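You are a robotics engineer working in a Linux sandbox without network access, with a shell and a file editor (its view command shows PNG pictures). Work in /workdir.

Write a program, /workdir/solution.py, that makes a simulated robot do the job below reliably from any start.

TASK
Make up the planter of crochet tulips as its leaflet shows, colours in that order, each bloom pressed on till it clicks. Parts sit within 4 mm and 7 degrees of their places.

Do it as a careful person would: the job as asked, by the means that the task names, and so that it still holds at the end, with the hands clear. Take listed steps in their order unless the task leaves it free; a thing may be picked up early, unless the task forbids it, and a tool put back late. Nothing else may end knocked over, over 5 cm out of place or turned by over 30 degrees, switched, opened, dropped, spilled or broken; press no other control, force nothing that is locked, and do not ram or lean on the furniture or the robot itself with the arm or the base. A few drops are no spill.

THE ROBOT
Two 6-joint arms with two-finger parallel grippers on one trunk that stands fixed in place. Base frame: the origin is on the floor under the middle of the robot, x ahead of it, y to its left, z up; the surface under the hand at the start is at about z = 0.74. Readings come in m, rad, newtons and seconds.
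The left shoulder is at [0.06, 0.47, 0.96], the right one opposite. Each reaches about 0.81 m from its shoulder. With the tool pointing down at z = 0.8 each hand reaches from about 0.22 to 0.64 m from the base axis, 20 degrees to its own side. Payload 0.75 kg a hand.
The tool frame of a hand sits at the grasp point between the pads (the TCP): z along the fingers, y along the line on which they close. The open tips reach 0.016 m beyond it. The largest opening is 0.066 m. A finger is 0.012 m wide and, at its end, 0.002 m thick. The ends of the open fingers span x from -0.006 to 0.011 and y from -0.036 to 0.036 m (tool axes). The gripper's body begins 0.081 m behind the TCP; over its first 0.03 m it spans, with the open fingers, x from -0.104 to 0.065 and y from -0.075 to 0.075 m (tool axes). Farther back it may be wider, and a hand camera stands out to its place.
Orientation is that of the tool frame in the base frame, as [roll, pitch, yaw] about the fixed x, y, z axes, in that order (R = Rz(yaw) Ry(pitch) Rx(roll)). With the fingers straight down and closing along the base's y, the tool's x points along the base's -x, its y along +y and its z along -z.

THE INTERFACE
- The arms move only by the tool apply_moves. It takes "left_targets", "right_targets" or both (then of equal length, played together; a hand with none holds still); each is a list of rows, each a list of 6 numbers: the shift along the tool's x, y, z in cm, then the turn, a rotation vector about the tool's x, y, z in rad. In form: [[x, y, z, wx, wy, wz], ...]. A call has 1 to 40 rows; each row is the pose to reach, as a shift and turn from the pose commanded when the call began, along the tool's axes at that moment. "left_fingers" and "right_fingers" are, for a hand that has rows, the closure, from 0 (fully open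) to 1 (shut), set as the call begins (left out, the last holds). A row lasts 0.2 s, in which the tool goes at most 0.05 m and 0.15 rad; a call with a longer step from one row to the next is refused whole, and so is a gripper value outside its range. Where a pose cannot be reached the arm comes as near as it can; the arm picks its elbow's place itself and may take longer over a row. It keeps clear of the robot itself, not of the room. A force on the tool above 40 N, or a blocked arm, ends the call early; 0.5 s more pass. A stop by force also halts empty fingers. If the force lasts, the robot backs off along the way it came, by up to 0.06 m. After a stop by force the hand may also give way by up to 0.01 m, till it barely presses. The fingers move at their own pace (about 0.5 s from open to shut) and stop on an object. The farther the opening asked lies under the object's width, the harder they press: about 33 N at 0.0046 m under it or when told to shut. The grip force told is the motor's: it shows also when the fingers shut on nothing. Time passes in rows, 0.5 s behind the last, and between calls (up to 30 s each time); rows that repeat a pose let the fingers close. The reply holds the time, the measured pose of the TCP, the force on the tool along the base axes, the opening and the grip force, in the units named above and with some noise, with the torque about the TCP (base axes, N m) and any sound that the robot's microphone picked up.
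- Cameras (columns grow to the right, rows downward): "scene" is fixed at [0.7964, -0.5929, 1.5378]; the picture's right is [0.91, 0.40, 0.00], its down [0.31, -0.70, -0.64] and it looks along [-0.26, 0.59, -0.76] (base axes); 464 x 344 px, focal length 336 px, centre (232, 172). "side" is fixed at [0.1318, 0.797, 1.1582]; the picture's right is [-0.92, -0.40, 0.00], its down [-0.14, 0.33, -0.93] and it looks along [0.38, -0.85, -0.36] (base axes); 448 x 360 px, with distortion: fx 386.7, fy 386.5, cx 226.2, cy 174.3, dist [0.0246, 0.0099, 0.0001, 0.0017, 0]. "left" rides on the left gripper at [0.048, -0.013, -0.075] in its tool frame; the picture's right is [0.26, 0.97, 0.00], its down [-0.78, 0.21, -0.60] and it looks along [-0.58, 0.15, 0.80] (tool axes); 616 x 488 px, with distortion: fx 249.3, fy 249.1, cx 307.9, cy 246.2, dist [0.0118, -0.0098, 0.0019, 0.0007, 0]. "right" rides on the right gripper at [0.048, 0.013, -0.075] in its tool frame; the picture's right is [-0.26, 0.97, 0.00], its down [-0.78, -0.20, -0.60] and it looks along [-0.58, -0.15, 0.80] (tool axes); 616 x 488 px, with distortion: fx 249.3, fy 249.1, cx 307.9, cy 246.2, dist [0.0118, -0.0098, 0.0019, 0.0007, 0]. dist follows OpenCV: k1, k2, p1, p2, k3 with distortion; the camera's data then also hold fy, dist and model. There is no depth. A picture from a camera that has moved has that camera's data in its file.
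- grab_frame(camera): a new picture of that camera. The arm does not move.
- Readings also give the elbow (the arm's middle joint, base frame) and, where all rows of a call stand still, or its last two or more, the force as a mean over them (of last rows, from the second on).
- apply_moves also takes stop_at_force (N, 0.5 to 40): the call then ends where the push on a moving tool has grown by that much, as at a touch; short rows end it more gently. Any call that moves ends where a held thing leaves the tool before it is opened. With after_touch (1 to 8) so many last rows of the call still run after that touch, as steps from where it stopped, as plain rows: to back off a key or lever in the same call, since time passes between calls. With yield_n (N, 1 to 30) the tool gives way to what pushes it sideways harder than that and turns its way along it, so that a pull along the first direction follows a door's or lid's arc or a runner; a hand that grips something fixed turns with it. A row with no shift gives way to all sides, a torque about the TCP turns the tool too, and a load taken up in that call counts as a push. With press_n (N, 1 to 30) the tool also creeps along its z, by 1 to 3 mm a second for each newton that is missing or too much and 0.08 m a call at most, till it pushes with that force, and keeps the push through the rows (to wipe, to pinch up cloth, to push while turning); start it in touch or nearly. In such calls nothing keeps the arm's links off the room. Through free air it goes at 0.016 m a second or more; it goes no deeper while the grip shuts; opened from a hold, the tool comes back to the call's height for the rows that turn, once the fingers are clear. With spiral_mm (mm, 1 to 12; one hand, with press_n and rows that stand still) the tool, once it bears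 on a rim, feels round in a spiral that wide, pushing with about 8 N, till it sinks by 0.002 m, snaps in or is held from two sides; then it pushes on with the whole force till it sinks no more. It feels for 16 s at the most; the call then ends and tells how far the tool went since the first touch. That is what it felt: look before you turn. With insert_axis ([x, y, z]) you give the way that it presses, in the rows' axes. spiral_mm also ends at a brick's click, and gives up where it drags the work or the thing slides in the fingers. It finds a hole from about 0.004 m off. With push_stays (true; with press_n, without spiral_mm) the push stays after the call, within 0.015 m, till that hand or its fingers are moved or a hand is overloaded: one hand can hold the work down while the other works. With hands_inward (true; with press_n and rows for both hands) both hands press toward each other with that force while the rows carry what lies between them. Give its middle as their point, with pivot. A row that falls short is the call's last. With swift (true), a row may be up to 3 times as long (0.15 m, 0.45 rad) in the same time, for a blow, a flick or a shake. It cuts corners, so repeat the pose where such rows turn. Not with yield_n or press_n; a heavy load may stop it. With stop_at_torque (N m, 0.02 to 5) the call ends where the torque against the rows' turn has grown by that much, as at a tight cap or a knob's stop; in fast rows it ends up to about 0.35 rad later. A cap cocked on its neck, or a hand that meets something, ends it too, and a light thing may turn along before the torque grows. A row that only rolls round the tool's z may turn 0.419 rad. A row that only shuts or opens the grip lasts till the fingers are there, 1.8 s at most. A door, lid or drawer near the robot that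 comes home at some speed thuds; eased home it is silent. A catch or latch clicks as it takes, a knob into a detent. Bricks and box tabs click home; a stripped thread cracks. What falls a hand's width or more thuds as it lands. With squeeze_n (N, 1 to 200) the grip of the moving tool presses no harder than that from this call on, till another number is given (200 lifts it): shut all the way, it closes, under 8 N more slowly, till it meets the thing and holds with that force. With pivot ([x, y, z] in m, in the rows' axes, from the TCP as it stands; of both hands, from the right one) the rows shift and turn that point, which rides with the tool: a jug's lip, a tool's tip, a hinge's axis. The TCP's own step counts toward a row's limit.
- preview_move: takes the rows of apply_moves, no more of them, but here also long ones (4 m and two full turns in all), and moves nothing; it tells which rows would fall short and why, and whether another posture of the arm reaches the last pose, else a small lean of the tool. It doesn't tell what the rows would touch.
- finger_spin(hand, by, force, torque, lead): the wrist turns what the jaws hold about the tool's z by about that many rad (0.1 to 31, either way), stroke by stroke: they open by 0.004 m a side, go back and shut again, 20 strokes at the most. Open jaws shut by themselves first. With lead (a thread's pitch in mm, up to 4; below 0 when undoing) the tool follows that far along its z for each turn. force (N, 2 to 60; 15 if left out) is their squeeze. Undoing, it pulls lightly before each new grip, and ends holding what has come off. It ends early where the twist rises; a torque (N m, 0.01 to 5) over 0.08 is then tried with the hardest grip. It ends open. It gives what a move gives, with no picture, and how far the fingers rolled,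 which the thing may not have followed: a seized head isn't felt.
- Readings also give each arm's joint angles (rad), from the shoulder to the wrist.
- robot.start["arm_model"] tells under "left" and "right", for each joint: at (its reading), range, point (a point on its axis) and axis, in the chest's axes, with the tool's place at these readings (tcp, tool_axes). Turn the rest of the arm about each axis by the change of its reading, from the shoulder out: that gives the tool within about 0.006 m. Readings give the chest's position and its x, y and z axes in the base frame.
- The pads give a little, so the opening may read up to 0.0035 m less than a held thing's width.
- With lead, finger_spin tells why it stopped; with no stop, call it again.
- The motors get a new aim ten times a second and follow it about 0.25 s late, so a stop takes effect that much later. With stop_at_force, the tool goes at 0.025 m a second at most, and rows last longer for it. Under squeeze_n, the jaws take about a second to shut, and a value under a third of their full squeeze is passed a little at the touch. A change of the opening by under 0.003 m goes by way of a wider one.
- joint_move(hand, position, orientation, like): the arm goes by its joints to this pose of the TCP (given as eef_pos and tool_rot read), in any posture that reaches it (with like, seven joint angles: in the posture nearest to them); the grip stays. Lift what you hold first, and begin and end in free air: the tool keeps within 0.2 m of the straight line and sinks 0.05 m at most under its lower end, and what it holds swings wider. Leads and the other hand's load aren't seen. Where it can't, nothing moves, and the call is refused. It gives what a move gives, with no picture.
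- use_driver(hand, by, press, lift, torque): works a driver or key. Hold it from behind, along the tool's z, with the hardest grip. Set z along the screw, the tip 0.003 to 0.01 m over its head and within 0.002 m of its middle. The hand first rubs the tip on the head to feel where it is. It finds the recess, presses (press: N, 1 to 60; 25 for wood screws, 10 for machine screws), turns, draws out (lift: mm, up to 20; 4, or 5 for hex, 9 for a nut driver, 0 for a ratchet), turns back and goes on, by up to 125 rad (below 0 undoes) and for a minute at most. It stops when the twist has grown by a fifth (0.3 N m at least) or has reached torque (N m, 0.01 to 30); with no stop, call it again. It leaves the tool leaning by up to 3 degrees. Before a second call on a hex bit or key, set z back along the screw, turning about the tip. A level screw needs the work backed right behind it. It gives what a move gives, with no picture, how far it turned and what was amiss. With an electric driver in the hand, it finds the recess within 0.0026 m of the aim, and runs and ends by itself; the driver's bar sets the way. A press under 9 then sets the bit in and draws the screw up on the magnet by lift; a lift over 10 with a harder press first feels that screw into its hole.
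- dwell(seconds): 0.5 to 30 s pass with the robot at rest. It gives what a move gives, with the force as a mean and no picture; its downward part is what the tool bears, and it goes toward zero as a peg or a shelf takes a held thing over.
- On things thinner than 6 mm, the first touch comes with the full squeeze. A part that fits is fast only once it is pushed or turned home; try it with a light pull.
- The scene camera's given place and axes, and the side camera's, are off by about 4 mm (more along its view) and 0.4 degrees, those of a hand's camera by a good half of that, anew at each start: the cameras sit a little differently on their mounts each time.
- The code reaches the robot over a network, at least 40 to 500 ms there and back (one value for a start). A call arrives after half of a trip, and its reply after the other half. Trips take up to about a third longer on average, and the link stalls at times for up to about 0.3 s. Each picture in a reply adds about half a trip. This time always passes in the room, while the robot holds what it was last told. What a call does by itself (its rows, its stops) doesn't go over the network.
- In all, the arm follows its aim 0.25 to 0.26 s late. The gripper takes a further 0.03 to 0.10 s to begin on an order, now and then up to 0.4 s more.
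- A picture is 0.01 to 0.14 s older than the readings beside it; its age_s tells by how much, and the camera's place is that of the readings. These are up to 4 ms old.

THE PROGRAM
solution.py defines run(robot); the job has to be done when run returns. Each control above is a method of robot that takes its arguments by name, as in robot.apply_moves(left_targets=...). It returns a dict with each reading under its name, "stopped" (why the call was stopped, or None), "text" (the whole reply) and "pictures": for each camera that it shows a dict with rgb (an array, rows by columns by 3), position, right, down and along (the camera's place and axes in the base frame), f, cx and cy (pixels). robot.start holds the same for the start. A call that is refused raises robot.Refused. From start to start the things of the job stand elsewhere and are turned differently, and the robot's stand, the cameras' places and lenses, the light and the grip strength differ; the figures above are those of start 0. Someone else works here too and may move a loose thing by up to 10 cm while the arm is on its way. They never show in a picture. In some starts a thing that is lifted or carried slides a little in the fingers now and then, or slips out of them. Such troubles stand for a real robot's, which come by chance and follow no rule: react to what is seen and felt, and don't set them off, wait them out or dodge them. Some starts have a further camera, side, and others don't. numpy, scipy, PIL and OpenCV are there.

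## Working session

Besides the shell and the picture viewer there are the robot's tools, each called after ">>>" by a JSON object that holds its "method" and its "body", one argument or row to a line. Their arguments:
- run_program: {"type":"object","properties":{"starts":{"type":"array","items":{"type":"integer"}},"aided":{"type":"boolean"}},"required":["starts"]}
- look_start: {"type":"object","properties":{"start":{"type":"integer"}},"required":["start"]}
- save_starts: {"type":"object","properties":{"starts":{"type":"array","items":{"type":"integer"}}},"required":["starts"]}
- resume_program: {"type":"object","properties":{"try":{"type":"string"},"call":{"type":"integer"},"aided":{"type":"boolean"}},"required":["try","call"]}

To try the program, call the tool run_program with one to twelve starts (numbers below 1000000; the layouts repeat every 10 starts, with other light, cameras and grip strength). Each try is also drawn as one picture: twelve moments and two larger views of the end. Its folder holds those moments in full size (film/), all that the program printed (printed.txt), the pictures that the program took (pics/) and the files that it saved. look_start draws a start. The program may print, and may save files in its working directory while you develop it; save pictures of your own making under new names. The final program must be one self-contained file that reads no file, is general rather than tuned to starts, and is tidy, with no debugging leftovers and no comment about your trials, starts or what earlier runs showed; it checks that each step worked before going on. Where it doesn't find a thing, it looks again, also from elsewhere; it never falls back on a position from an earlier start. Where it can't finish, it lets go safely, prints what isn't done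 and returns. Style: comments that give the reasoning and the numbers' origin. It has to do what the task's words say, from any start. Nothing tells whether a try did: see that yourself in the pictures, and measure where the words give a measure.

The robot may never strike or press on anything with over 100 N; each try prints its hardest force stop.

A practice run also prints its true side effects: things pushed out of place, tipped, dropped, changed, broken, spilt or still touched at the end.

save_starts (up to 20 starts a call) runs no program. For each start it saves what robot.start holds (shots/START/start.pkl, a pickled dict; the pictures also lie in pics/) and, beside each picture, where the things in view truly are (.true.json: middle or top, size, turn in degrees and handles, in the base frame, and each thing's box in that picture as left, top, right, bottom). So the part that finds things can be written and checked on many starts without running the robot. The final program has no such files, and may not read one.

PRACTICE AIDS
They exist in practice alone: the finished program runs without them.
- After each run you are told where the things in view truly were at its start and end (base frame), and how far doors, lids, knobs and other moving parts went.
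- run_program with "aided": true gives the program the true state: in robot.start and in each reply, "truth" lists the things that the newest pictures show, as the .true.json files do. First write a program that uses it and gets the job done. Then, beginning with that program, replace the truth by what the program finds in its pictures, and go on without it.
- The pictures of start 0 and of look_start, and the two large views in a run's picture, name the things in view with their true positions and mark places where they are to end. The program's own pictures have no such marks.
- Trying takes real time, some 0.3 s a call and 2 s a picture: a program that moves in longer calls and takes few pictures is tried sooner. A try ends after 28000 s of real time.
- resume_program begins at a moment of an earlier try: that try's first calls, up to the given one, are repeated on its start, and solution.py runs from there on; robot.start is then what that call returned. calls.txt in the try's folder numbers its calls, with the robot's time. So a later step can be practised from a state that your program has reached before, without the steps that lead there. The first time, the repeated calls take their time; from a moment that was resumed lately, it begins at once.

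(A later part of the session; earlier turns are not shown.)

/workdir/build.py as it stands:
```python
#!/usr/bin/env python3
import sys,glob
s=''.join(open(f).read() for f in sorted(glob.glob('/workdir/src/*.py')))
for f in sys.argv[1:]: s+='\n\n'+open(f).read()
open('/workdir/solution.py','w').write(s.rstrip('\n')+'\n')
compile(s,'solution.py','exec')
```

```bash
cd /workdir; cat src/85_run.py; sed -n '/^\[80[0-9] /,/^\[900 /p' runs/062_start178/log.txt | cut -c1-200 | head -50
```

```text
# ----------------------------------------------------------------------------
# The job
# ----------------------------------------------------------------------------

MOST_MOVES, MOST_TROUBLES = 120, 30  # the job takes 17 moves, and as many again for rests and checks


class Job(Planner):
    def __init__(self, robot):
        super().__init__(robot)
        self.inspected = None  # the step before which all earlier work has been looked over
        self.made_room = set()  # pairs of a part and the one for which it has been moved aside

    def carry_out(self, move, part, slot=None):
        if not move.arm:
            raise Trouble(f"there is no way to move the {part.kind.name}")
        if move.arm.held is not part:
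            self.take(part, move)
        if move.spoilt:
            return
        if move.last:
            self.fit_in(move, slot)
        else:
            self.set_down(move.arm, move.target)

    def prepare(self):
        """Make one move toward having the planter at its site and room around it. Returns whether one was needed."""
        in_the_way = self.in_the_way()
        if in_the_way:
            move, part = self.plan_aside(in_the_way)
            if move.arm or self.path and any(swept(part, self.path) for part in in_the_way):
                self.carry_out(move, part)
                return True
        if self.path and misfit(PLANTER_KIND, self.planter.pose, self.path[-1]) < 5:
            self.path = None
        if self.path:
            self.drag(*self.plan_drag())
        return bool(self.path)

    def fill(self, step):
        """Make one move toward filling a step's slots."""
        kinds = dict.fromkeys(slot.kind for slot in step if not slot.part)
        for slot in [slot for kind in kinds for slot in self.open_slots(kind)]:
            move, part = self.plan(self.loose(slot.kind), slot)
            if move.arm:
                return self.carry_out(move, part, slot)
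        # Other parts stand too close to these, or they lie awkwardly.
        wanted = [part for kind in kinds for part in self.loose(kind)]
        places = np.array([part.pose.p for part in wanted])
        gaps = {part: level_gaps(part.skin, places, 0.15).min() for part in self.movable() if part not in wanted}
        for neighbour in sorted(gaps, key=gaps.get):
            if gaps[neighbour] >= 0.15 or (neighbour, wanted[0]) in self.made_room:
                continue
            self.made_room.add((neighbour, wanted[0]))
            move = self.plan_aside([neighbour])[0]
            if move.arm:
                return self.carry_out(move, neighbour)
        for part in wanted:
            move = self.plan_rough(part)
            if move.arm:
                return self.take(part, move)
        for part in wanted:
            part.lost = True  # it may lie otherwise than it seemed to
        raise Trouble(f"there is no way to fit the {part.kind.name}")

    def go_on_with(self, arm, step):
        """Move the part that a hand still holds. One that keeps missing is set down, to be taken anew."""
        part = arm.held
        self.park(arm.other)
        slots = [slot for slot in self.open_slots(part.kind) if slot in step and not self.path]
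        for slot in slots + [None] if arm.misses < 4 else [None] + slots:
            move = (self.plan([part], slot) if slot else self.plan_aside([part]))[0]
            if move.arm:
                return self.carry_out(move, part, slot)
        self.put_away(arm)

    def correct(self, slot):
        """Adjust a part that seems to sit badly, if a second look agrees."""
        slot.corrections += 1
        lean = slot.lean
        self.inspect([slot])
        if slot.clicked and length(lean + slot.lean) / 2 > LEAN_LIMIT:  # between its neighbours it is harder to mend
            slot.done = False
        if not slot.done:
            if slot.clicked:  # where a tulip sinks to tells on which side of its foot it was let go
                slot.bias = 0.7 * slot.bias - 0.8 * MM * unit(slot.lean)
            move, self.inspected = self.plan_adjusting(slot), None
            if move.arm:
                self.adjust(slot, move)

    def advance(self):
        """Make the next move. Returns whether anything was left to do."""
        step = next((step for step in self.steps if not all(slot.settled for slot in step)), [])
        holder = next((arm for arm in self.arms if arm.held), None)
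        askew = next((slot for slot in step if slot.part and not slot.settled), None)
        if holder:
            self.go_on_with(holder, step)
        elif askew:
            self.correct(askew)
        elif step != self.inspected:  # parts may have been brushed or have sunk aside; a stem sits well if its bloom does
            self.inspected = step
            self.inspect([slot for later in self.steps[2:] for slot in later if slot.part])
        elif not step:
            return False
        elif self.pad.fitted or not self.prepare():
            self.fill(step)
        return True

    def inspect(self, slots):
        """Measure the parts in these slots anew, from two sides and from so far that the pad shows too."""
        views, spots = [], []
        for slot in slots:
            spot = np.r_[slot.plumb.p[:2], self.pad.pose.place(HOLES[0])[2]]
            if all(length(spot - other) > 70 * MM for other in spots):  # a picture takes in the next holes too
                spots.append(spot)
                arm, eyes = min(self.arms, key=lambda arm: length(arm.chain.shoulder - spot)), []
                self.park(arm.other)
                for _ in range(2):
                    views.append(self.watch(arm, spot + np.outer([0, 60, 120], UP) * MM, eyes, 0.2, self.parts))
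                    eyes.append(views[-1].pose.p)
        for slot in slots:
            self.check(slot, views)

    def begin(self):
        """Calibrate, find the kit and read the leaflet."""
        colours = read_leaflet(self.survey()) or read_leaflet(self.tour((0.04, 0, -0.02)))
        if not colours:
            raise Hopeless("the leaflet can't be read")
        print("The leaflet shows, from the left:", ", ".join(colours))
        self.lay_out(colours)

    def work(self):
        troubles = 0
        for _ in range(MOST_MOVES):
            try:
                self.decided &= not self.planter.lost
                if self.planter.lost or not any(arm.held for arm in self.arms):
                    self.search()
                if not self.decided and not self.pad.fitted:
                    self.choose_site()
                if not self.advance():
                    return
            except Trouble as trouble:
                print(f"Trouble: {trouble}.")
                troubles += 1
                if troubles > MOST_TROUBLES:
                    break
                for arm in sorted(self.arms, key=lambda arm: arm.held is not None):
                    self.retreat(arm)
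        raise Hopeless("too much went wrong")

    def put_away(self, arm):
        """Put a held part down on the nearest free spot, just as it hangs in the fingers."""
        part, pose = arm.held, arm.tool @ arm.grip
        rest = Pose(-(part.kind.shape.corners @ pose.R[2]).min() * UP, pose.R)
        stop = Stop(self.space(arm), part.kind, self.resting_places(part, [rest])[0],
                    [Hold(arm.grip.inverse(), arm.hold.width)], SETTING_RISE)
        self.set_down(arm, stop.places[stop.best()[:2]])

    def finish(self):
        """Leave the hands empty and clear of everything."""
        for arm in self.arms:
            with contextlib.suppress(Trouble):
                if arm.held:
                    self.put_away(arm)
            with contextlib.suppress(Trouble):
                if arm.held:
                    self.let_go(arm)
            self.retreat(arm)


def run(robot):
    job = Job(robot)
    try:
        job.begin()
        job.work()
    except (Hopeless, Trouble) as reason:
        print(f"Giving up: {reason}.")
    finally:
        job.finish()
    undone = [slot.kind.name for slot in job.slots if not slot.done] if job.slots else ["all parts"]
    print("Not fitted as they should be: " + ", ".join(undone) if undone else "The planter is made up.")
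[803 1594s]   fit [212, 213] pink a0.85 s269 d[ 0.   0.4 -0.7] r[-0.2  0.4  0.2] q0.4 PAD a0.78 s129 d[ 1.  -0.2  0.5] r[-0.   0.  -0.4] q0.8
[803 1594s]   CHECK 15 pink bloom 0.3 True [-0.3  0.5 -0. ] [-0.2  0.4 -0. ] truth [0.392, 0.103, 0.919] d[ 45.8 142.8  -0.8] yaw-137.0 tilt0 z[0.899, 0.939]
[804 1600s] CHECKPOINT 804 
[804 1600s] MOVE toadstool left 5.6 from [67.9 14.1] rest [65.1 33.6] h-51 t45 at [ 0.   0.  45.5]
[808 1616s]   fit [214] TOADSTOOL a0.76 s107 d[1.  0.2 0.1] r[-0.  -0.   1.7] q1.1
[814 1626s]   shut 32.3 sq 200 F 32.8
[826 1649s]   fit [217] TOADSTOOL a0.86 s132 d[ 2.7 -1.7 -0.1] r[ 0.9  0.4 -0.2] q0.5
[826 1649s] CHECKPOINT 826 
[826 1649s] PRINT Trouble: there is no way to fit the purple bloom.
[891 1774s]   find purple bloom 30 [(np.float64(0.98), [677.0, 53.0, 739.0], np.float64(1.0))]
[891 1774s] CHECKPOINT 891 
[891 1774s] PRINT Trouble: there is no way to fit the purple bloom.
[953 1912s]   find purple bloom 30 [(np.float64(0.99), [677.0, 53.0, 740.0], np.float64(1.0))]
[953 1912s] CHECKPOINT 953 
[953 1912s] PRINT Trouble: there is no way to fit the purple bloom.
[1015 2049s]   find purple bloom 30 [(np.float64(0.99), [677.0, 53.0, 740.0], np.float64(1.0))]
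[1015 2049s] CHECKPOINT 1015 
[1015 2049s] PRINT Trouble: there is no way to fit the purple bloom.
[1077 2186s]   find purple bloom 30 [(np.float64(0.99), [677.0, 53.0, 740.0], np.float64(1.0))]
[1077 2186s] CHECKPOINT 1077 
[1077 2186s] MOVE purple bloom left 12.0 from [67.7  5.3] rest [58.5  8.7] h-70 t56 at [ 0.  0. 28.]
[1080 2222s]   fit [338] purple a0.79 s102 d[0.5 0.2 0.2] r[ 0.  -0.   0.3] q1.3
[1088 2235s]   shut 32.6 sq 200 F 32.9
[1100 2254s]   fit [341] purple a0.88 s133 d[ 0.8 -2.9  0.6] r[ 0.  -0.1  3.4] q1.8
[1100 2254s] CHECKPOINT 1100 
[1100 2254s] MOVE purple bloom left 0.6 from [58.5  8.4] slot 13 [38.8  5.1] h36 t25 at [ 0.  0. 24.]
[1103 2262s]   fit [342] purple a0.82 s133 d[0.8 0.2 0.1] r[0.  0.  0.4] q0.7
[1107 2269s]   shut 32.3 sq 200 F 33.5
[1113 2287s]   fit [344, 345] purple a0.82 s155 d[-0.4 -0.6  0.7] r[ 0.  -0.1 -0. ] q0.7 STEM a0.73 s54 d[-0.1  0.1  0. ] r[1.  0.3 0. ] q1.9 PAD a0.85 s252 d[-1.9  0.7 -0.5] r[-0.  -0.   0.3] q0.6
[1120 2302s]   entry [-0.8 -0.   7.7]
[1123 2306s]   ! apply_moves ['heard: snap']
[1124 2307s]   lower 7.7/3 6.9/2 2.8/3 -0.4/6
[1127 2308s]   fit [346, 347] purple a0.73 s92 d[-1.  -0.8  0.8] r[-0.  0. -0.] q0.8 PAD a0.87 s220 d[ 1.1 -0.4 -0.4] r[-0.   0.  -0.4] q0.7
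[1133 2314s]   fit [348, 349] purple a0.72 s107 d[-0.8 -0.7  0.4] r[-0.2 -0.1 -0.1] q0.8 PAD a0.86 s220 d[ 0.2 -0.  -0.3] r[-0.  0.  0.] q0.7
[1133 2314s]   plumb [ 2.3 -2.4  0.9] -> [0.3 0.4 1.8]
[1133 2314s]   pushed [-2.3  3.7  0.6] F None
[1137 2320s]   fit [350, 351] purple a0.88 s274 d[0.  0.5 0.6] r[-0.  -0.2 -0. ] q0.5 PAD a0.89 s292 d[-1.7  0.7 -0.2] r[-0.  -0.   0.4] q0.6
[1137 2320s]   CHECK 13 purple bloom 0.6 True [ 1.8 -0.4  0.5] [ 0.  -0.2  0. ] truth [0.385, 0.05, 0.907] d[-2.  -1.8 -0.7] yaw-24.0 tilt0 z[0.887, 0.927]
[1138 2329s] CHECKPOINT 1138 
[1152 2369s]   fit [352, 353, 354, 355, 356, 357] LEAVES a0.73 s766 d[ 2.1 -1.1 -0.1] r[ 0.1  0.1 -1.2] q0.3 PAD a0.88 s602 d[ 2.1 -0.5 -0.1] r[ 0.   0.  -0.5] q0.3
[1152 2369s]   CHECK 6 leaf pair 0.3 True [-0.8 -0.   0.3] [ 0.1  0.1 -0.4] truth [0.426, 0.142, 0.836] d[-2.1 -0.4 -1. ] yaw66.0 tilt0 z[0.8, 0.872]
[1152 2369s]   fit [352, 353, 354, 355, 356, 357] LEAVES a0.81 s827 d[-0.4  0.6  0.2] r[-0.  -0.   0.4] q0.3 PAD a0.89 s651 d[ 0.3 -0.1 -0.4] r[ 0.   0.  -0.1] q0.3
[1152 2369s]   CHECK 7 leaf pair 0.2 True [-0.9  0.7  0.5] [-0.1 -0.  -3.3] truth [0.391, 0.103, 0.836] d[-2.2 -1.2 -0.8] yaw-117.0 tilt0 z[0.8, 0.872]
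[1152 2369s]   fit [352, 353, 354, 355, 356, 357] LEAVES a0.89 s709 d[ 0.3 -0.8 -0.1] r[ 0.1 -0.3  0.5] q0.3 PAD a0.89 s647 d[-0.   0.  -0.3] r[ 0. -0.  0.] q0.3
[1152 2369s]   CHECK 8 leaf pair 0.3 True [ 0.4 -0.8  0.4] [ 0.  -0.3 -0.3] truth [0.386, 0.05, 0.836] d[-2.  -0.5 -0.7] yaw-115.0 tilt0 z[0.8, 0.872]
[1152 2369s]   fit [352, 353, 354, 355, 356, 357] LEAVES a0.82 s587 d[-0.8 -0.  -0.2] r[-0.4  0.1  0.1] q0.3 PAD a0.90 s650 d[ 0.1  0.  -0.4] r[ 0.  0. -0.] q0.3
[1152 2369s]   CHECK 9 leaf pair 0.3 True [-0.9 -0.1 -0. ] [-0.4  0.1  0.6] truth [0.35, 0.011, 0.836] d[-1.7 -1.6 -0.2] yaw66.0 tilt0 z[0.8, 0.872]
[1152 2369s]   fit [352, 353, 354, 355, 356, 357] LEAVES a0.76 s503 d[-0.6 -0.7 -0.6] r[0.1 0.1 0.2] q0.3 PAD a0.89 s653 d[-0.2 -0.1 -0.3] r[ 0. -0.  0.] q0.3
[1152 2369s]   CHECK 10 leaf pair 0.3 True [-0.5 -0.6 -0.1] [0.1 0.1 0.6] truth [0.344, -0.041, 0.836] d[-1.9 -0.6 -0.2] yaw66.0 tilt0 z[0.8, 0.872]
[1152 2369s]   fit [352, 353, 354, 355, 356, 357] red a0.87 s555 d[0.  0.  0.4] r[-0.8  0.4 -0. ] q0.3 PAD a0.90 s647 d[ 0.1  0.1 -0.3] r[ 0.  0. -0.] q0.3
```

```bash
cd /workdir; cat src/80_job.py; sed -i 's/05\[4-9\]/062/' dev/plumbstat.py; python3 dev/plumbstat.py | tail -15 | cut -c1-200
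```

```text
# ----------------------------------------------------------------------------
# Deciding which part goes where next
# ----------------------------------------------------------------------------

CORRIDOR = 45 * MM  # beside the dragged planter, for the hand on its wall
SPINE = np.outer(np.linspace(-130, 130, 9), [1, 0, 0]) * MM  # the planter lies within PLANTER_RADIUS of these
PLANTER_RADIUS = 43 * MM


def drag_paths(start, sites, bend, count=13):
    """Poses on the ways from start to sites. The larger bend is, the later they go sideways."""
    share = np.linspace(0, 1, count)
    shift, turned = sites.p - start.p, wrap(yaw_of(sites) - yaw_of(start), np.pi)
    return standing(start.p[0] + np.multiply.outer(shift[..., 0], share),
                    start.p[1] + np.multiply.outer(shift[..., 1], share ** bend),
                    yaw_of(start) + np.multiply.outer(turned, share))


def swept(part, paths):
    """Whether the planter, dragged along each of these paths, would come too close to a part."""
    gaps = level_gaps(part.skin, paths.place(SPINE)).min(-1)
    return gaps.min(-1) < np.minimum(PLANTER_RADIUS + CORRIDOR, gaps[..., 0] - 4 * MM)


class Planner(Worker):
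    def __init__(self, robot):
        super().__init__(robot)
        self.root = Slot(PLANTER_KIND, part=self.planter)
        self.steps = []  # the leaflet's steps, each a list of slots
        self.decided = False  # whether the planter's site is chosen
        self.path = None  # along which the planter is still to be dragged
        self.random = np.random.default_rng(0)  # a plan that fails is tried with other resting places next time

    def lay_out(self, colours):
        """The leaflet's steps: pad, stems, leaves, blooms in these colours from the left, toadstool."""
        pad = Slot(PAD_KIND, self.root)
        stems = [Slot(STEM_KIND, pad, (*hole[:2], rise)) for hole, rise in zip(HOLES, STEM_RISES)]
        self.steps = [[pad], stems, [Slot(LEAVES_KIND, stem, (0, 0, -stem.offset[2])) for stem in stems],
                      [Slot(BLOOM_KINDS[colour], stem) for colour, stem in zip(colours, stems)],
                      [Slot(TOADSTOOL_KIND, pad, (*HOLES[5, :2], 0))]]

    @property
    def slots(self):
        return [slot for step in self.steps for slot in step]

    @property
    def site(self):
        """Where the planter is to be filled, with its first hole on the robot's left."""
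        if self.pad.fitted:
            return self.pad.pose @ standing(0, 0, z=-PAD_KIND.seat)
        return leftward(self.path[-1] if self.path else self.planter.pose)

    def loose(self, kind=None):
        return [part for part in self.placed([self.planter, self.rack])
                if not part.fitted and kind in (None, part.kind)]

    def movable(self):
        """The loose parts that can stand about on the table."""
        return [part for part in self.loose() if part.kind is not STEM_KIND]

    def finished(self, site):
        """Points on the planter with all its flowers."""
        return np.vstack([slot.planned(site).place(slot.kind.shape.skin) for slot in [self.root] + self.slots[:-1]])

    def spaces(self, without=(), extra=()):
        """Each arm's space, with the other arm parked."""
        return [self.space(arm, without, [arm.other.parked], extra) for arm in self.arms]

    def bare_spaces(self, *extra):
        """The same, as if the rack were the only part on the table."""
        return self.spaces([part for part in self.parts if part is not self.rack], extra)

    def picking_costs(self, parts, planter):
        """How hard it is to take each part with these points for the planter, and no loose part in the way."""
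        spaces = self.bare_spaces(planter)
        return np.array([min(Stop(space, part.kind, part.pose[None], part.holds).cheapest() for space in spaces)
                         for part in parts])

    def choose_site(self):
        """Find the place for the planter at which the job is easiest, and the way there.

        Where it stands, an arm seldom reaches both a part and that part's hole.
        """
        start, parts = self.planter.pose, self.movable()
        x, y, turned = np.mgrid[0.3:0.62:0.02, -0.16:0.2:0.02, -45:46:15].reshape(3, -1)
        turned = np.r_[0, turned] * DEG
        sites = leftward(standing(np.r_[start.p[0], x], np.r_[start.p[1], y], yaw_of(start) + turned))
        fixed = np.vstack([self.clutter.skin, self.rack.skin])
        rest = np.array([part.kind.resting_cost for part in parts])
        bends, costs, before = (1, 3, 8), [], self.picking_costs(parts, self.planter.skin)
        for bend in bends:
            paths = drag_paths(start, sites, bend)
            gaps = level_gaps(fixed, paths.place(SPINE)).min(-1) - PLANTER_RADIUS
            free = gaps.min(1) > np.minimum(15 * MM, gaps[:, 0] - 2 * MM)
            cost = np.where(free, 0.1 * bend + 2 * np.clip(1 - gaps[:, -1] / (50 * MM), 0, 1), np.inf)
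            for part, price in zip(parts, np.where(np.isfinite(before), rest, 30)):
                cost[free] += price * swept(part, paths[free])
            costs.append(cost)
        cost = np.min(costs, axis=0) + 8 * length(sites.p - start.p) + 4 * np.abs(turned)
        cost[1:] += 2  # for dragging it at all
        free = np.flatnonzero(np.isfinite(cost))
        for slot in self.slots:
            cost[free] += self.fitting_cost(slot, sites[free])

        def path_to(site):
            return drag_paths(start, sites[site], bends[np.argmin(costs, axis=0)[site]]) if site else None

        # The costs that ask for the room round the hand are slow to work out, so only the best sites get them.
        least, known = self.picking_costs(parts, np.zeros((0, 3))).clip(max=30), set()
        while cost.argmin() not in known:
            best = cost.argmin()
            known.add(best)
            if len(known) > 25:
                cost[np.setdiff1d(free, list(known))] = np.inf
            early = np.minimum(before, self.picking_costs(parts, sites[best].place(PLANTER.skin))) + rest
            cost[best] += (np.minimum(self.picking_costs(parts, self.finished(sites[best])), early).clip(max=30) - least).sum()
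            cost[best] += self.closing_cost(sites[best])
            if best:
                cost[best] += min(first_move(*self.drag_stops(path_to(best)[[0, -1]], self.bare_spaces())).cost, 10)
        self.path, self.decided = path_to(cost.argmin()), True

    def fitting_cost(self, slot, sites):
        """The arms' strain in filling a slot with the planter at each site, with a rest on the way if need be."""
        kind, costs = slot.kind, []
        holds = [hold for hold in kind.holds if hold.fits and hold.tilt == 45 and (kind is PAD_KIND or hold.dislike < 0.3)]
        dislike = np.array([hold.dislike for hold in holds])
        for space in self.spaces():
            goal = Stop(space, kind, slot.planned(sites), holds, slot.hover).strain + dislike
            if kind is TOADSTOOL_KIND:  # the flowers beside it leave room only for a hand that points toward them
                goal = goal[:, np.r_[-5:6]]
            starts = Stop(space, kind, stacked([part.pose for part in self.parts if part.kind is kind]), holds).strain.min(1)
            costs.append((goal.min(1) + np.minimum(starts.min(0), kind.resting_cost)).min(1))
        # Both arms must get near: one to hold the part and one to watch.
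        farther = np.max([length(slot.planned(sites).p - arm.chain.shoulder) for arm in self.arms], axis=0)
        return np.minimum(np.min(costs, axis=0), 30) + 10 * np.maximum(farther - 0.8, 0)

    def closing_cost(self, site):
        """How hard it is to get the toadstool in beside the flowers. To change hands, it has to be laid down."""
        slot, kind = self.slots[-1], TOADSTOOL_KIND
        spaces = self.bare_spaces(self.finished(site))
        starts, goals = ([Stop(space, kind, pose[None], kind.holds, rise) for space in spaces]
                         for pose, rise in ((self.loose(kind)[0].pose, None), (slot.planned(site), slot.hover)))
        return min(first_move(starts, goals).cost, kind.resting_cost + min(goal.cheapest() for goal in goals), 30)

    def in_the_way(self):
        """The parts that the planter would run into, or that its flowers would put out of reach."""
        parts = [part for part in self.movable() if part is not self.pad]
        now, later = (self.picking_costs(parts, skin) for skin in (self.planter.skin, self.finished(self.site)))
        shut_in = [part for part, cost, then in zip(parts, now, later) if cost + part.kind.resting_cost < then]
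        return [part for part in self.movable() if part in shut_in or self.path and swept(part, self.path)]

    def drag_stops(self, path, spaces):
        """For each arm, the ways to take the planter at a path's start, and to leave it at its other poses."""
        starts, ends = ([Stop(space, PLANTER_KIND, poses, PLANTER_KIND.holds, rise) for space in spaces]
                        for poses, rise in ((path[:1], None), (path[1:], 0)))
        for stop in starts + ends:
            stop.cost[:, 1] = np.inf  # it can't be turned end for end
        return starts, ends

    def plan_drag(self):
        """The move that takes the planter farthest along its path, and that stretch of the path."""
        start, holds, spaces = self.planter.pose, PLANTER_KIND.holds, self.spaces([self.planter])
        path = self.path[min(length(self.path.p - start.p).argmin(), len(self.path.p) - 3):]
        share = np.linspace(0, 1, len(path.p))
        # The way begins where the planter truly is, and joins the planned one at its end.
        first = PLANTER_KIND.like(start, path[0])
        path = standing(*(path.p + np.outer(1 - share, first.p - path[0].p)).T[:2],
                        yaw_of(path) + (1 - share) * wrap(yaw_of(first) - yaw_of(path[0])))
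        starts, ends = self.drag_stops(path, spaces)
        while True:
            move = first_move(starts, ends, goal_cost=6 * (1 - share[1:]) + 2 * (share[1:] < 1))
            if not move.arm:
                raise Trouble("no hand can drag the planter")
            stretch, side = path[:length(path.p - move.target.p).argmin() + 1], self.arms.index(move.arm)
            q = move.arm.chain.solve(stretch @ move.hold.tool)
            free = (spaces[side].room(q, move.hold.width) > 5 * MM) & np.isfinite(move.arm.chain.strain(q))
            if free.all():
                return move, stretch
            ends[side].cost[max(free.argmin() - 1, 0):, :, holds.index(move.hold)] = np.inf

    def resting_places(self, part, rests=None):
        """Free places on the table for a part, in one of these rests, and what speaks against each."""
        kind, random = part.kind, self.random
        upright = part.pose.R[2, 2] > 0.9
        # A toadstool stands only on its point, and a stem not at all; all else is best left standing.
        rests = rests or (kind.rests[1:2] if kind in (TOADSTOOL_KIND, STEM_KIND) else kind.rests[:1 if upright else 2])
        count = 700 if kind.round and all(rest.R[2, 2] > 0.9 for rest in rests) else 2500  # more where its yaw matters
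        x, y, yaw = random.uniform((0.2, -0.42, 0), (0.66, 0.6, 2 * np.pi), (int(2.4 * count), 3)).T
        places = standing(x, y, yaw) @ stacked(rests)[random.integers(len(rests), size=len(x))]
        things = [self.clutter.skin] + [other.skin for other in self.placed([part])]
        for other in self.loose():  # the hand comes to a far part low over the table
            way = min((arm.chain.shoulder - other.pose.p for arm in self.arms), key=length) * [1, 1, 0]
            if other is not part and length(way) > 0.55:
                things.append(other.pose.p + np.outer(np.linspace(0, length(way) - 0.55, 20), unit(way)))
        skin = kind.shape.skin
        footprints = places.place(np.vstack([skin[random.choice(len(skin), 60)], kind.shape.corners[::7]]))
        gaps = level_gaps(np.vstack(things), footprints).min(1)
        if self.path:
            spines = self.path.place(SPINE).reshape(-1, 3)
            gaps = np.minimum(gaps, level_gaps(spines, footprints, 0.2).min(1) - PLANTER_RADIUS - CORRIDOR)
        free = gaps > 12 * MM
        cost = kind.resting_cost + 2 * np.clip(1 - gaps / (60 * MM), 0, 1) ** 2 + 2 * length(places.p - part.pose.p)
        best = np.flatnonzero(free)[np.argsort(cost[free])][:count]
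        return places[best], cost[best]

    def plan(self, parts, slot):
        """The best first move toward filling a slot with one of these parts, and that part."""
        for rests in (False, True):
            move, part = min([(self.plan_part(part, slot, rests), part) for part in parts], key=lambda pair: pair[0].cost)
            if move.cost < 2 * slot.kind.resting_cost:
                break
        return move, part

    def plan_aside(self, parts):
        """The best move that takes one of these parts to a place where it can wait, and that part."""
        moves = [(self.plan_part(part, self.open_slots(part.kind)[0], True, early=True), part) for part in parts]
        return min(moves, key=lambda pair: pair[0].cost)

    def plan_part(self, part, slot, rests, early=False):
        """The first move toward a slot, with rests on the table if allowed.

        A part that is moved early must rest, and at a place where it can be had when its turn has come.
        """
        kind = part.kind
        # What has failed is not just tried again: after misses, chance has a say in the choice of the hold.
        holds = [replace(hold, dislike=hold.dislike + self.random.uniform(0, min(part.misses, 3))) for hold in part.holds]
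        now = later = self.spaces([part])
        if early:
            planter = self.site.place(PLANTER.skin) if part is self.pad else self.finished(self.site)
            later = self.spaces([part, self.planter, self.pad], [planter])
        holder = next((arm for arm in self.arms if arm.held is part), None)
        if holder:
            holds.append(replace(holder.hold, tool=holder.grip.inverse(), dislike=0))
        seat = (slot.planned(self.site) if early else slot.pose).shifted(UP * kind.drop)
        starts = [Stop(space, kind, part.pose[None], holds) for space in now]
        goals = [Stop(space, kind, seat[None], holds, slot.hover - kind.drop) for space in now]
        for start, goal in zip(starts, goals):
            goal.cost[..., [not hold.fits for hold in holds]] = np.inf
            if early:
                goal.checked = set(np.ndindex(goal.cost.shape))
            if holder:
                start.cost[:], start.checked = np.inf, {(0, 0, len(holds) - 1)}
                start.cost[0, 0, -1] = 0 if start.arm is holder else np.inf
        places, cost = self.resting_places(part) if rests else (None, [])
        if not len(cost):
            return Move() if early else first_move(starts, goals)
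        puts = [Stop(space, kind, places, holds, SETTING_RISE) for space in now]
        picks = [Stop(space, kind, places, holds) for space in later]
        for pick in picks:
            pick.cost[..., len(holds) - bool(holder):] = np.inf
        return first_move(starts, goals, 0.0, puts, picks, cost, direct=not early)

    def plan_rough(self, part):
        """The move that gets hold of a part somehow, so that it can be laid down at a better place."""
        holds = rough_holds(part)
        starts = [Stop(space, part.kind, part.pose[None], holds) for space in self.spaces([part]) if holds]
        return first_move(starts, starts) if holds else Move()

    def plan_turning(self, slot):
        """The move that turns a leaf pair toward straight, by 20 degrees at the most.

        Its neighbours may leave no room at its sleeve. So the jaws come round a blade's tip as if it
        were turned already, and bring it to their middle as they shut. About 4 degrees are lost in play.
        """
        part = slot.part
        angle = wrap(yaw_of(slot.plumb) - yaw_of(part.pose), np.pi)
        angle = np.sign(angle) * min(abs(angle) + 4 * DEG, 20 * DEG)
        turning = standing(0, 0, angle, 0)
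        stops = [Stop(space, part.kind, (part.pose @ turning)[None], BLADE_TIPS, rise=0) for space in self.spaces([part])]
        for stop in stops:
            stop.spare += np.ptp(LEAVES.corners[:, 1]) * abs(angle)
        move = first_move(stops, stops)
        if move.arm:
            move.target, move.source = move.source, move.source @ turning.inverse()
            move.hold = replace(move.hold, tool=turning @ move.hold.tool)
        return move

    def plan_adjusting(self, slot):
        """The move that takes a slot's part as it sits and leaves it as it should sit, in the little room that there is."""
        part, holds = slot.part, [hold for hold in slot.kind.holds if hold.fits]
        poses = stacked([part.pose, part.kind.like(slot.plumb, part.pose)])
        stops = [Stop(space, part.kind, poses, holds, rise=0) for space in self.spaces([part])]
        while True:
            costs = np.array([stop.cost.sum(0) for stop in stops]) + [hold.dislike for hold in holds]
            side, turned, hold = np.unravel_index(costs.argmin(), costs.shape)
            stop, ways = stops[side], [(place, turned, hold) for place in range(2)]
            if np.isinf(costs.min()):
                return self.plan_turning(slot) if part.kind is LEAVES_KIND else Move()
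            if stop.checked.issuperset(ways):
                return Move(costs.min(), stop.arm, holds[hold], stop.places[0, turned], away=stop.away, spare=stop.spare)
            for way in ways:
                stop.check(way)

    def open_slots(self, kind):
        """A kind's empty slots, in an order that keeps the filled ones out of the hand's way."""
        slots = [slot for slot in self.slots if slot.kind is kind and not slot.part]
        shoulder, site = self.arms[int(self.rack.pose.p[1] < 0)].chain.shoulder, self.site
        if kind is LEAVES_KIND:  # the far row first, since the hand comes from across
            ahead = site.R[:, 1] * np.sign(site.R[:, 1] @ (site.p - shoulder))
            return sorted(slots, key=lambda slot: -round(ahead @ (slot.planned(site).p - site.p) / (8 * MM)))
        return sorted(slots, key=lambda slot: -length(slot.planned(site).p - shoulder))
172 whi - [2.5 2.1] [-0.4  0.5  0.7] [-0.8  0.7] [-0.2 -3.1]
172 pin - [-0.9  5.8] [-0.8  0.4  1.3] [-1.6 -2.2] [-1.  -4.8]
172 whi A [ 0.4 -2.3] [-0.3  0.8 -2. ] [ 1.7 -0.4] [ 0.8 -2.6]
172 whi A [ 0.8 -2. ] [-0.7  0.9 -2.1] [-0.7 -0.5] [-1.6 -3.1]
173 pin - [2.8 1. ] [0.3 0.1 0.2] [-0.5 -0.5] [-2.1 -0.8]
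174 pin - [6.7 7.4] [ 0.3  0.4 -0.1] [-0.9 -1.6] [-0.7 -2.8]
175 yel - [ 2.8 -2.2] [0.7 0.2 1.7] [2.9 1. ] [4.3 0.2]
175 yel A [4.3 0.9] [-1.6 -0.7  1.9] [-1.8 -1.1] [-3.9 -0.9]
176 yel - [ 3.  -0.6] [ 5.  -4.8  0.3] [ 3.1 -2.4] [ 4.1 -3. ]
176 yel A [ 3.4 -1.6] [-0.1  0.1  2. ] [0.3 0.1] [-1.6  2. ]
176 whi - [ 1.4 -2. ] [ 2.9 -2.7  0.8] [ 1.6 -2.7] [ 1.2 -2.5]
176 whi A [ 1.4 -1.5] [ 2.2 -2.1  0.8] [ 1.1 -1.2] [ 1.8 -2. ]
176 yel A [-0.4  2. ] [ 0.8 -0.3  1.6] [ 0.8 -0.8] [1.  5.9]
176 yel A [-0.3  8.1] [1.2 1.3 1.2] [ 2.9 -0.6] [ 5.3 -1.4]
177 yel - [6.1 0.2] [ 3.4 -2.3  1.5] [ 3.1 -2.1] [ 3.9 -2.7]
```

```bash
cd /workdir; export OMP_NUM_THREADS=1 OPENBLAS_NUM_THREADS=1; ./build.py; wc -l solution.py; grep -n -i "print(\|open(\|pickle\|truth\|start [0-9]\|run [0-9]\|trial\|debug\|TODO" solution.py | cut -c1-160; python3 -m pyflakes solution.py 2>&1 | head; diff sol_060.py solution.py; python3 dev/plumbstat.py | awk '{n++; if($3=="A")a++} END{print n,a}'
```

```text
2914 solution.py
150:# The arm's kinematics, and how its readings differ from the truth
1961:                print(f"While backing off: {trouble}.")
1969:                print(f"The {part.kind.name} has left its place.")
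2293:            print(f"While fitting the {kind.name}: {trouble}.")
2426:            print(f"While adjusting the {kind.name}: {trouble}.")
2861:        print("The leaflet shows, from the left:", ", ".join(colours))
2876:                print(f"Trouble: {trouble}.")
2910:        print(f"Giving up: {reason}.")
2914:    print("Not fitted as they should be: " + ", ".join(undone) if undone else "The planter is made up.")
python3.13: No module named pyflakes
895c895
<         """Nudge the arm till a point that rides with the tool is at goal.
---
>         """Nudge the arm till a point that rides with the tool is at goal. Returns the way that is left.
898a899,900
>         Yet the elbow breaks loose with a jerk of up to 5 mm in height, so a further
>         nudge is a gamble, and the tolerance (one for all axes, or one for each) grows.
900c902
<         for _ in range(tries):
---
>         for attempt in range(tries):
902c904,905
<             if length(wanted) < tolerance:
---
>             blocked = length(wanted) > (7 if attempt else 12) * MM  # then a nudge would only press harder
>             if blocked or length(wanted / tolerance) < 1 + attempt / 4:
911c914
<         return length(goal - self.tool.place(point))
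---
>         return goal - self.tool.place(point)
920c923
<         bias = np.zeros(3)
---
>         bias, far_off = np.zeros(3), 0
927c930,931
<             if attempt > 1 and length(miss) > 5 * MM:
---
>             far_off = far_off + 1 if length(miss) > 5 * MM else 0
>             if far_off > 2:
1348,1349c1352,1353
<         """Whether it is done, or as good as eight corrections could make it."""
<         return self.done or self.part is not None and self.corrections >= 8
---
>         """Whether it is done, or as good as a dozen corrections could make it."""
>         return self.done or self.part is not None and self.corrections >= 12
2173c2177
<             if arm.settle(tool.place(PINCH), PINCH, 1 * MM) > 3 * MM:
---
>             if length(arm.settle(tool.place(PINCH), PINCH, 1 * MM)) > 3 * MM:
2344c2348
<         for attempt in range(4):
---
>         for _ in range(4):
2351c2355
<             if length(goal - at) < LEAN_LIMIT / 2 or arm.settle(goal, arm.grip.place(middle), 0.6 * MM, tries=4) > 2 * MM:
---
>             if length(goal - at) < LEAN_LIMIT / 2:
2352a2357,2361
>             if length(arm.settle(goal, arm.grip.place(middle), np.array([0.5, 0.5, 2]) * MM, tries=4)[:2]) > LEAN_LIMIT:
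>                 return
>             if length(goal - at) > LEAN_LIMIT:  # a long way leaves a twist in the grip, which is let out by gripping anew
>                 arm.fingers(arm.opening + LOOSE / 2)
>                 arm.fingers(0, LIGHT_SQUEEZE)
36 7
```

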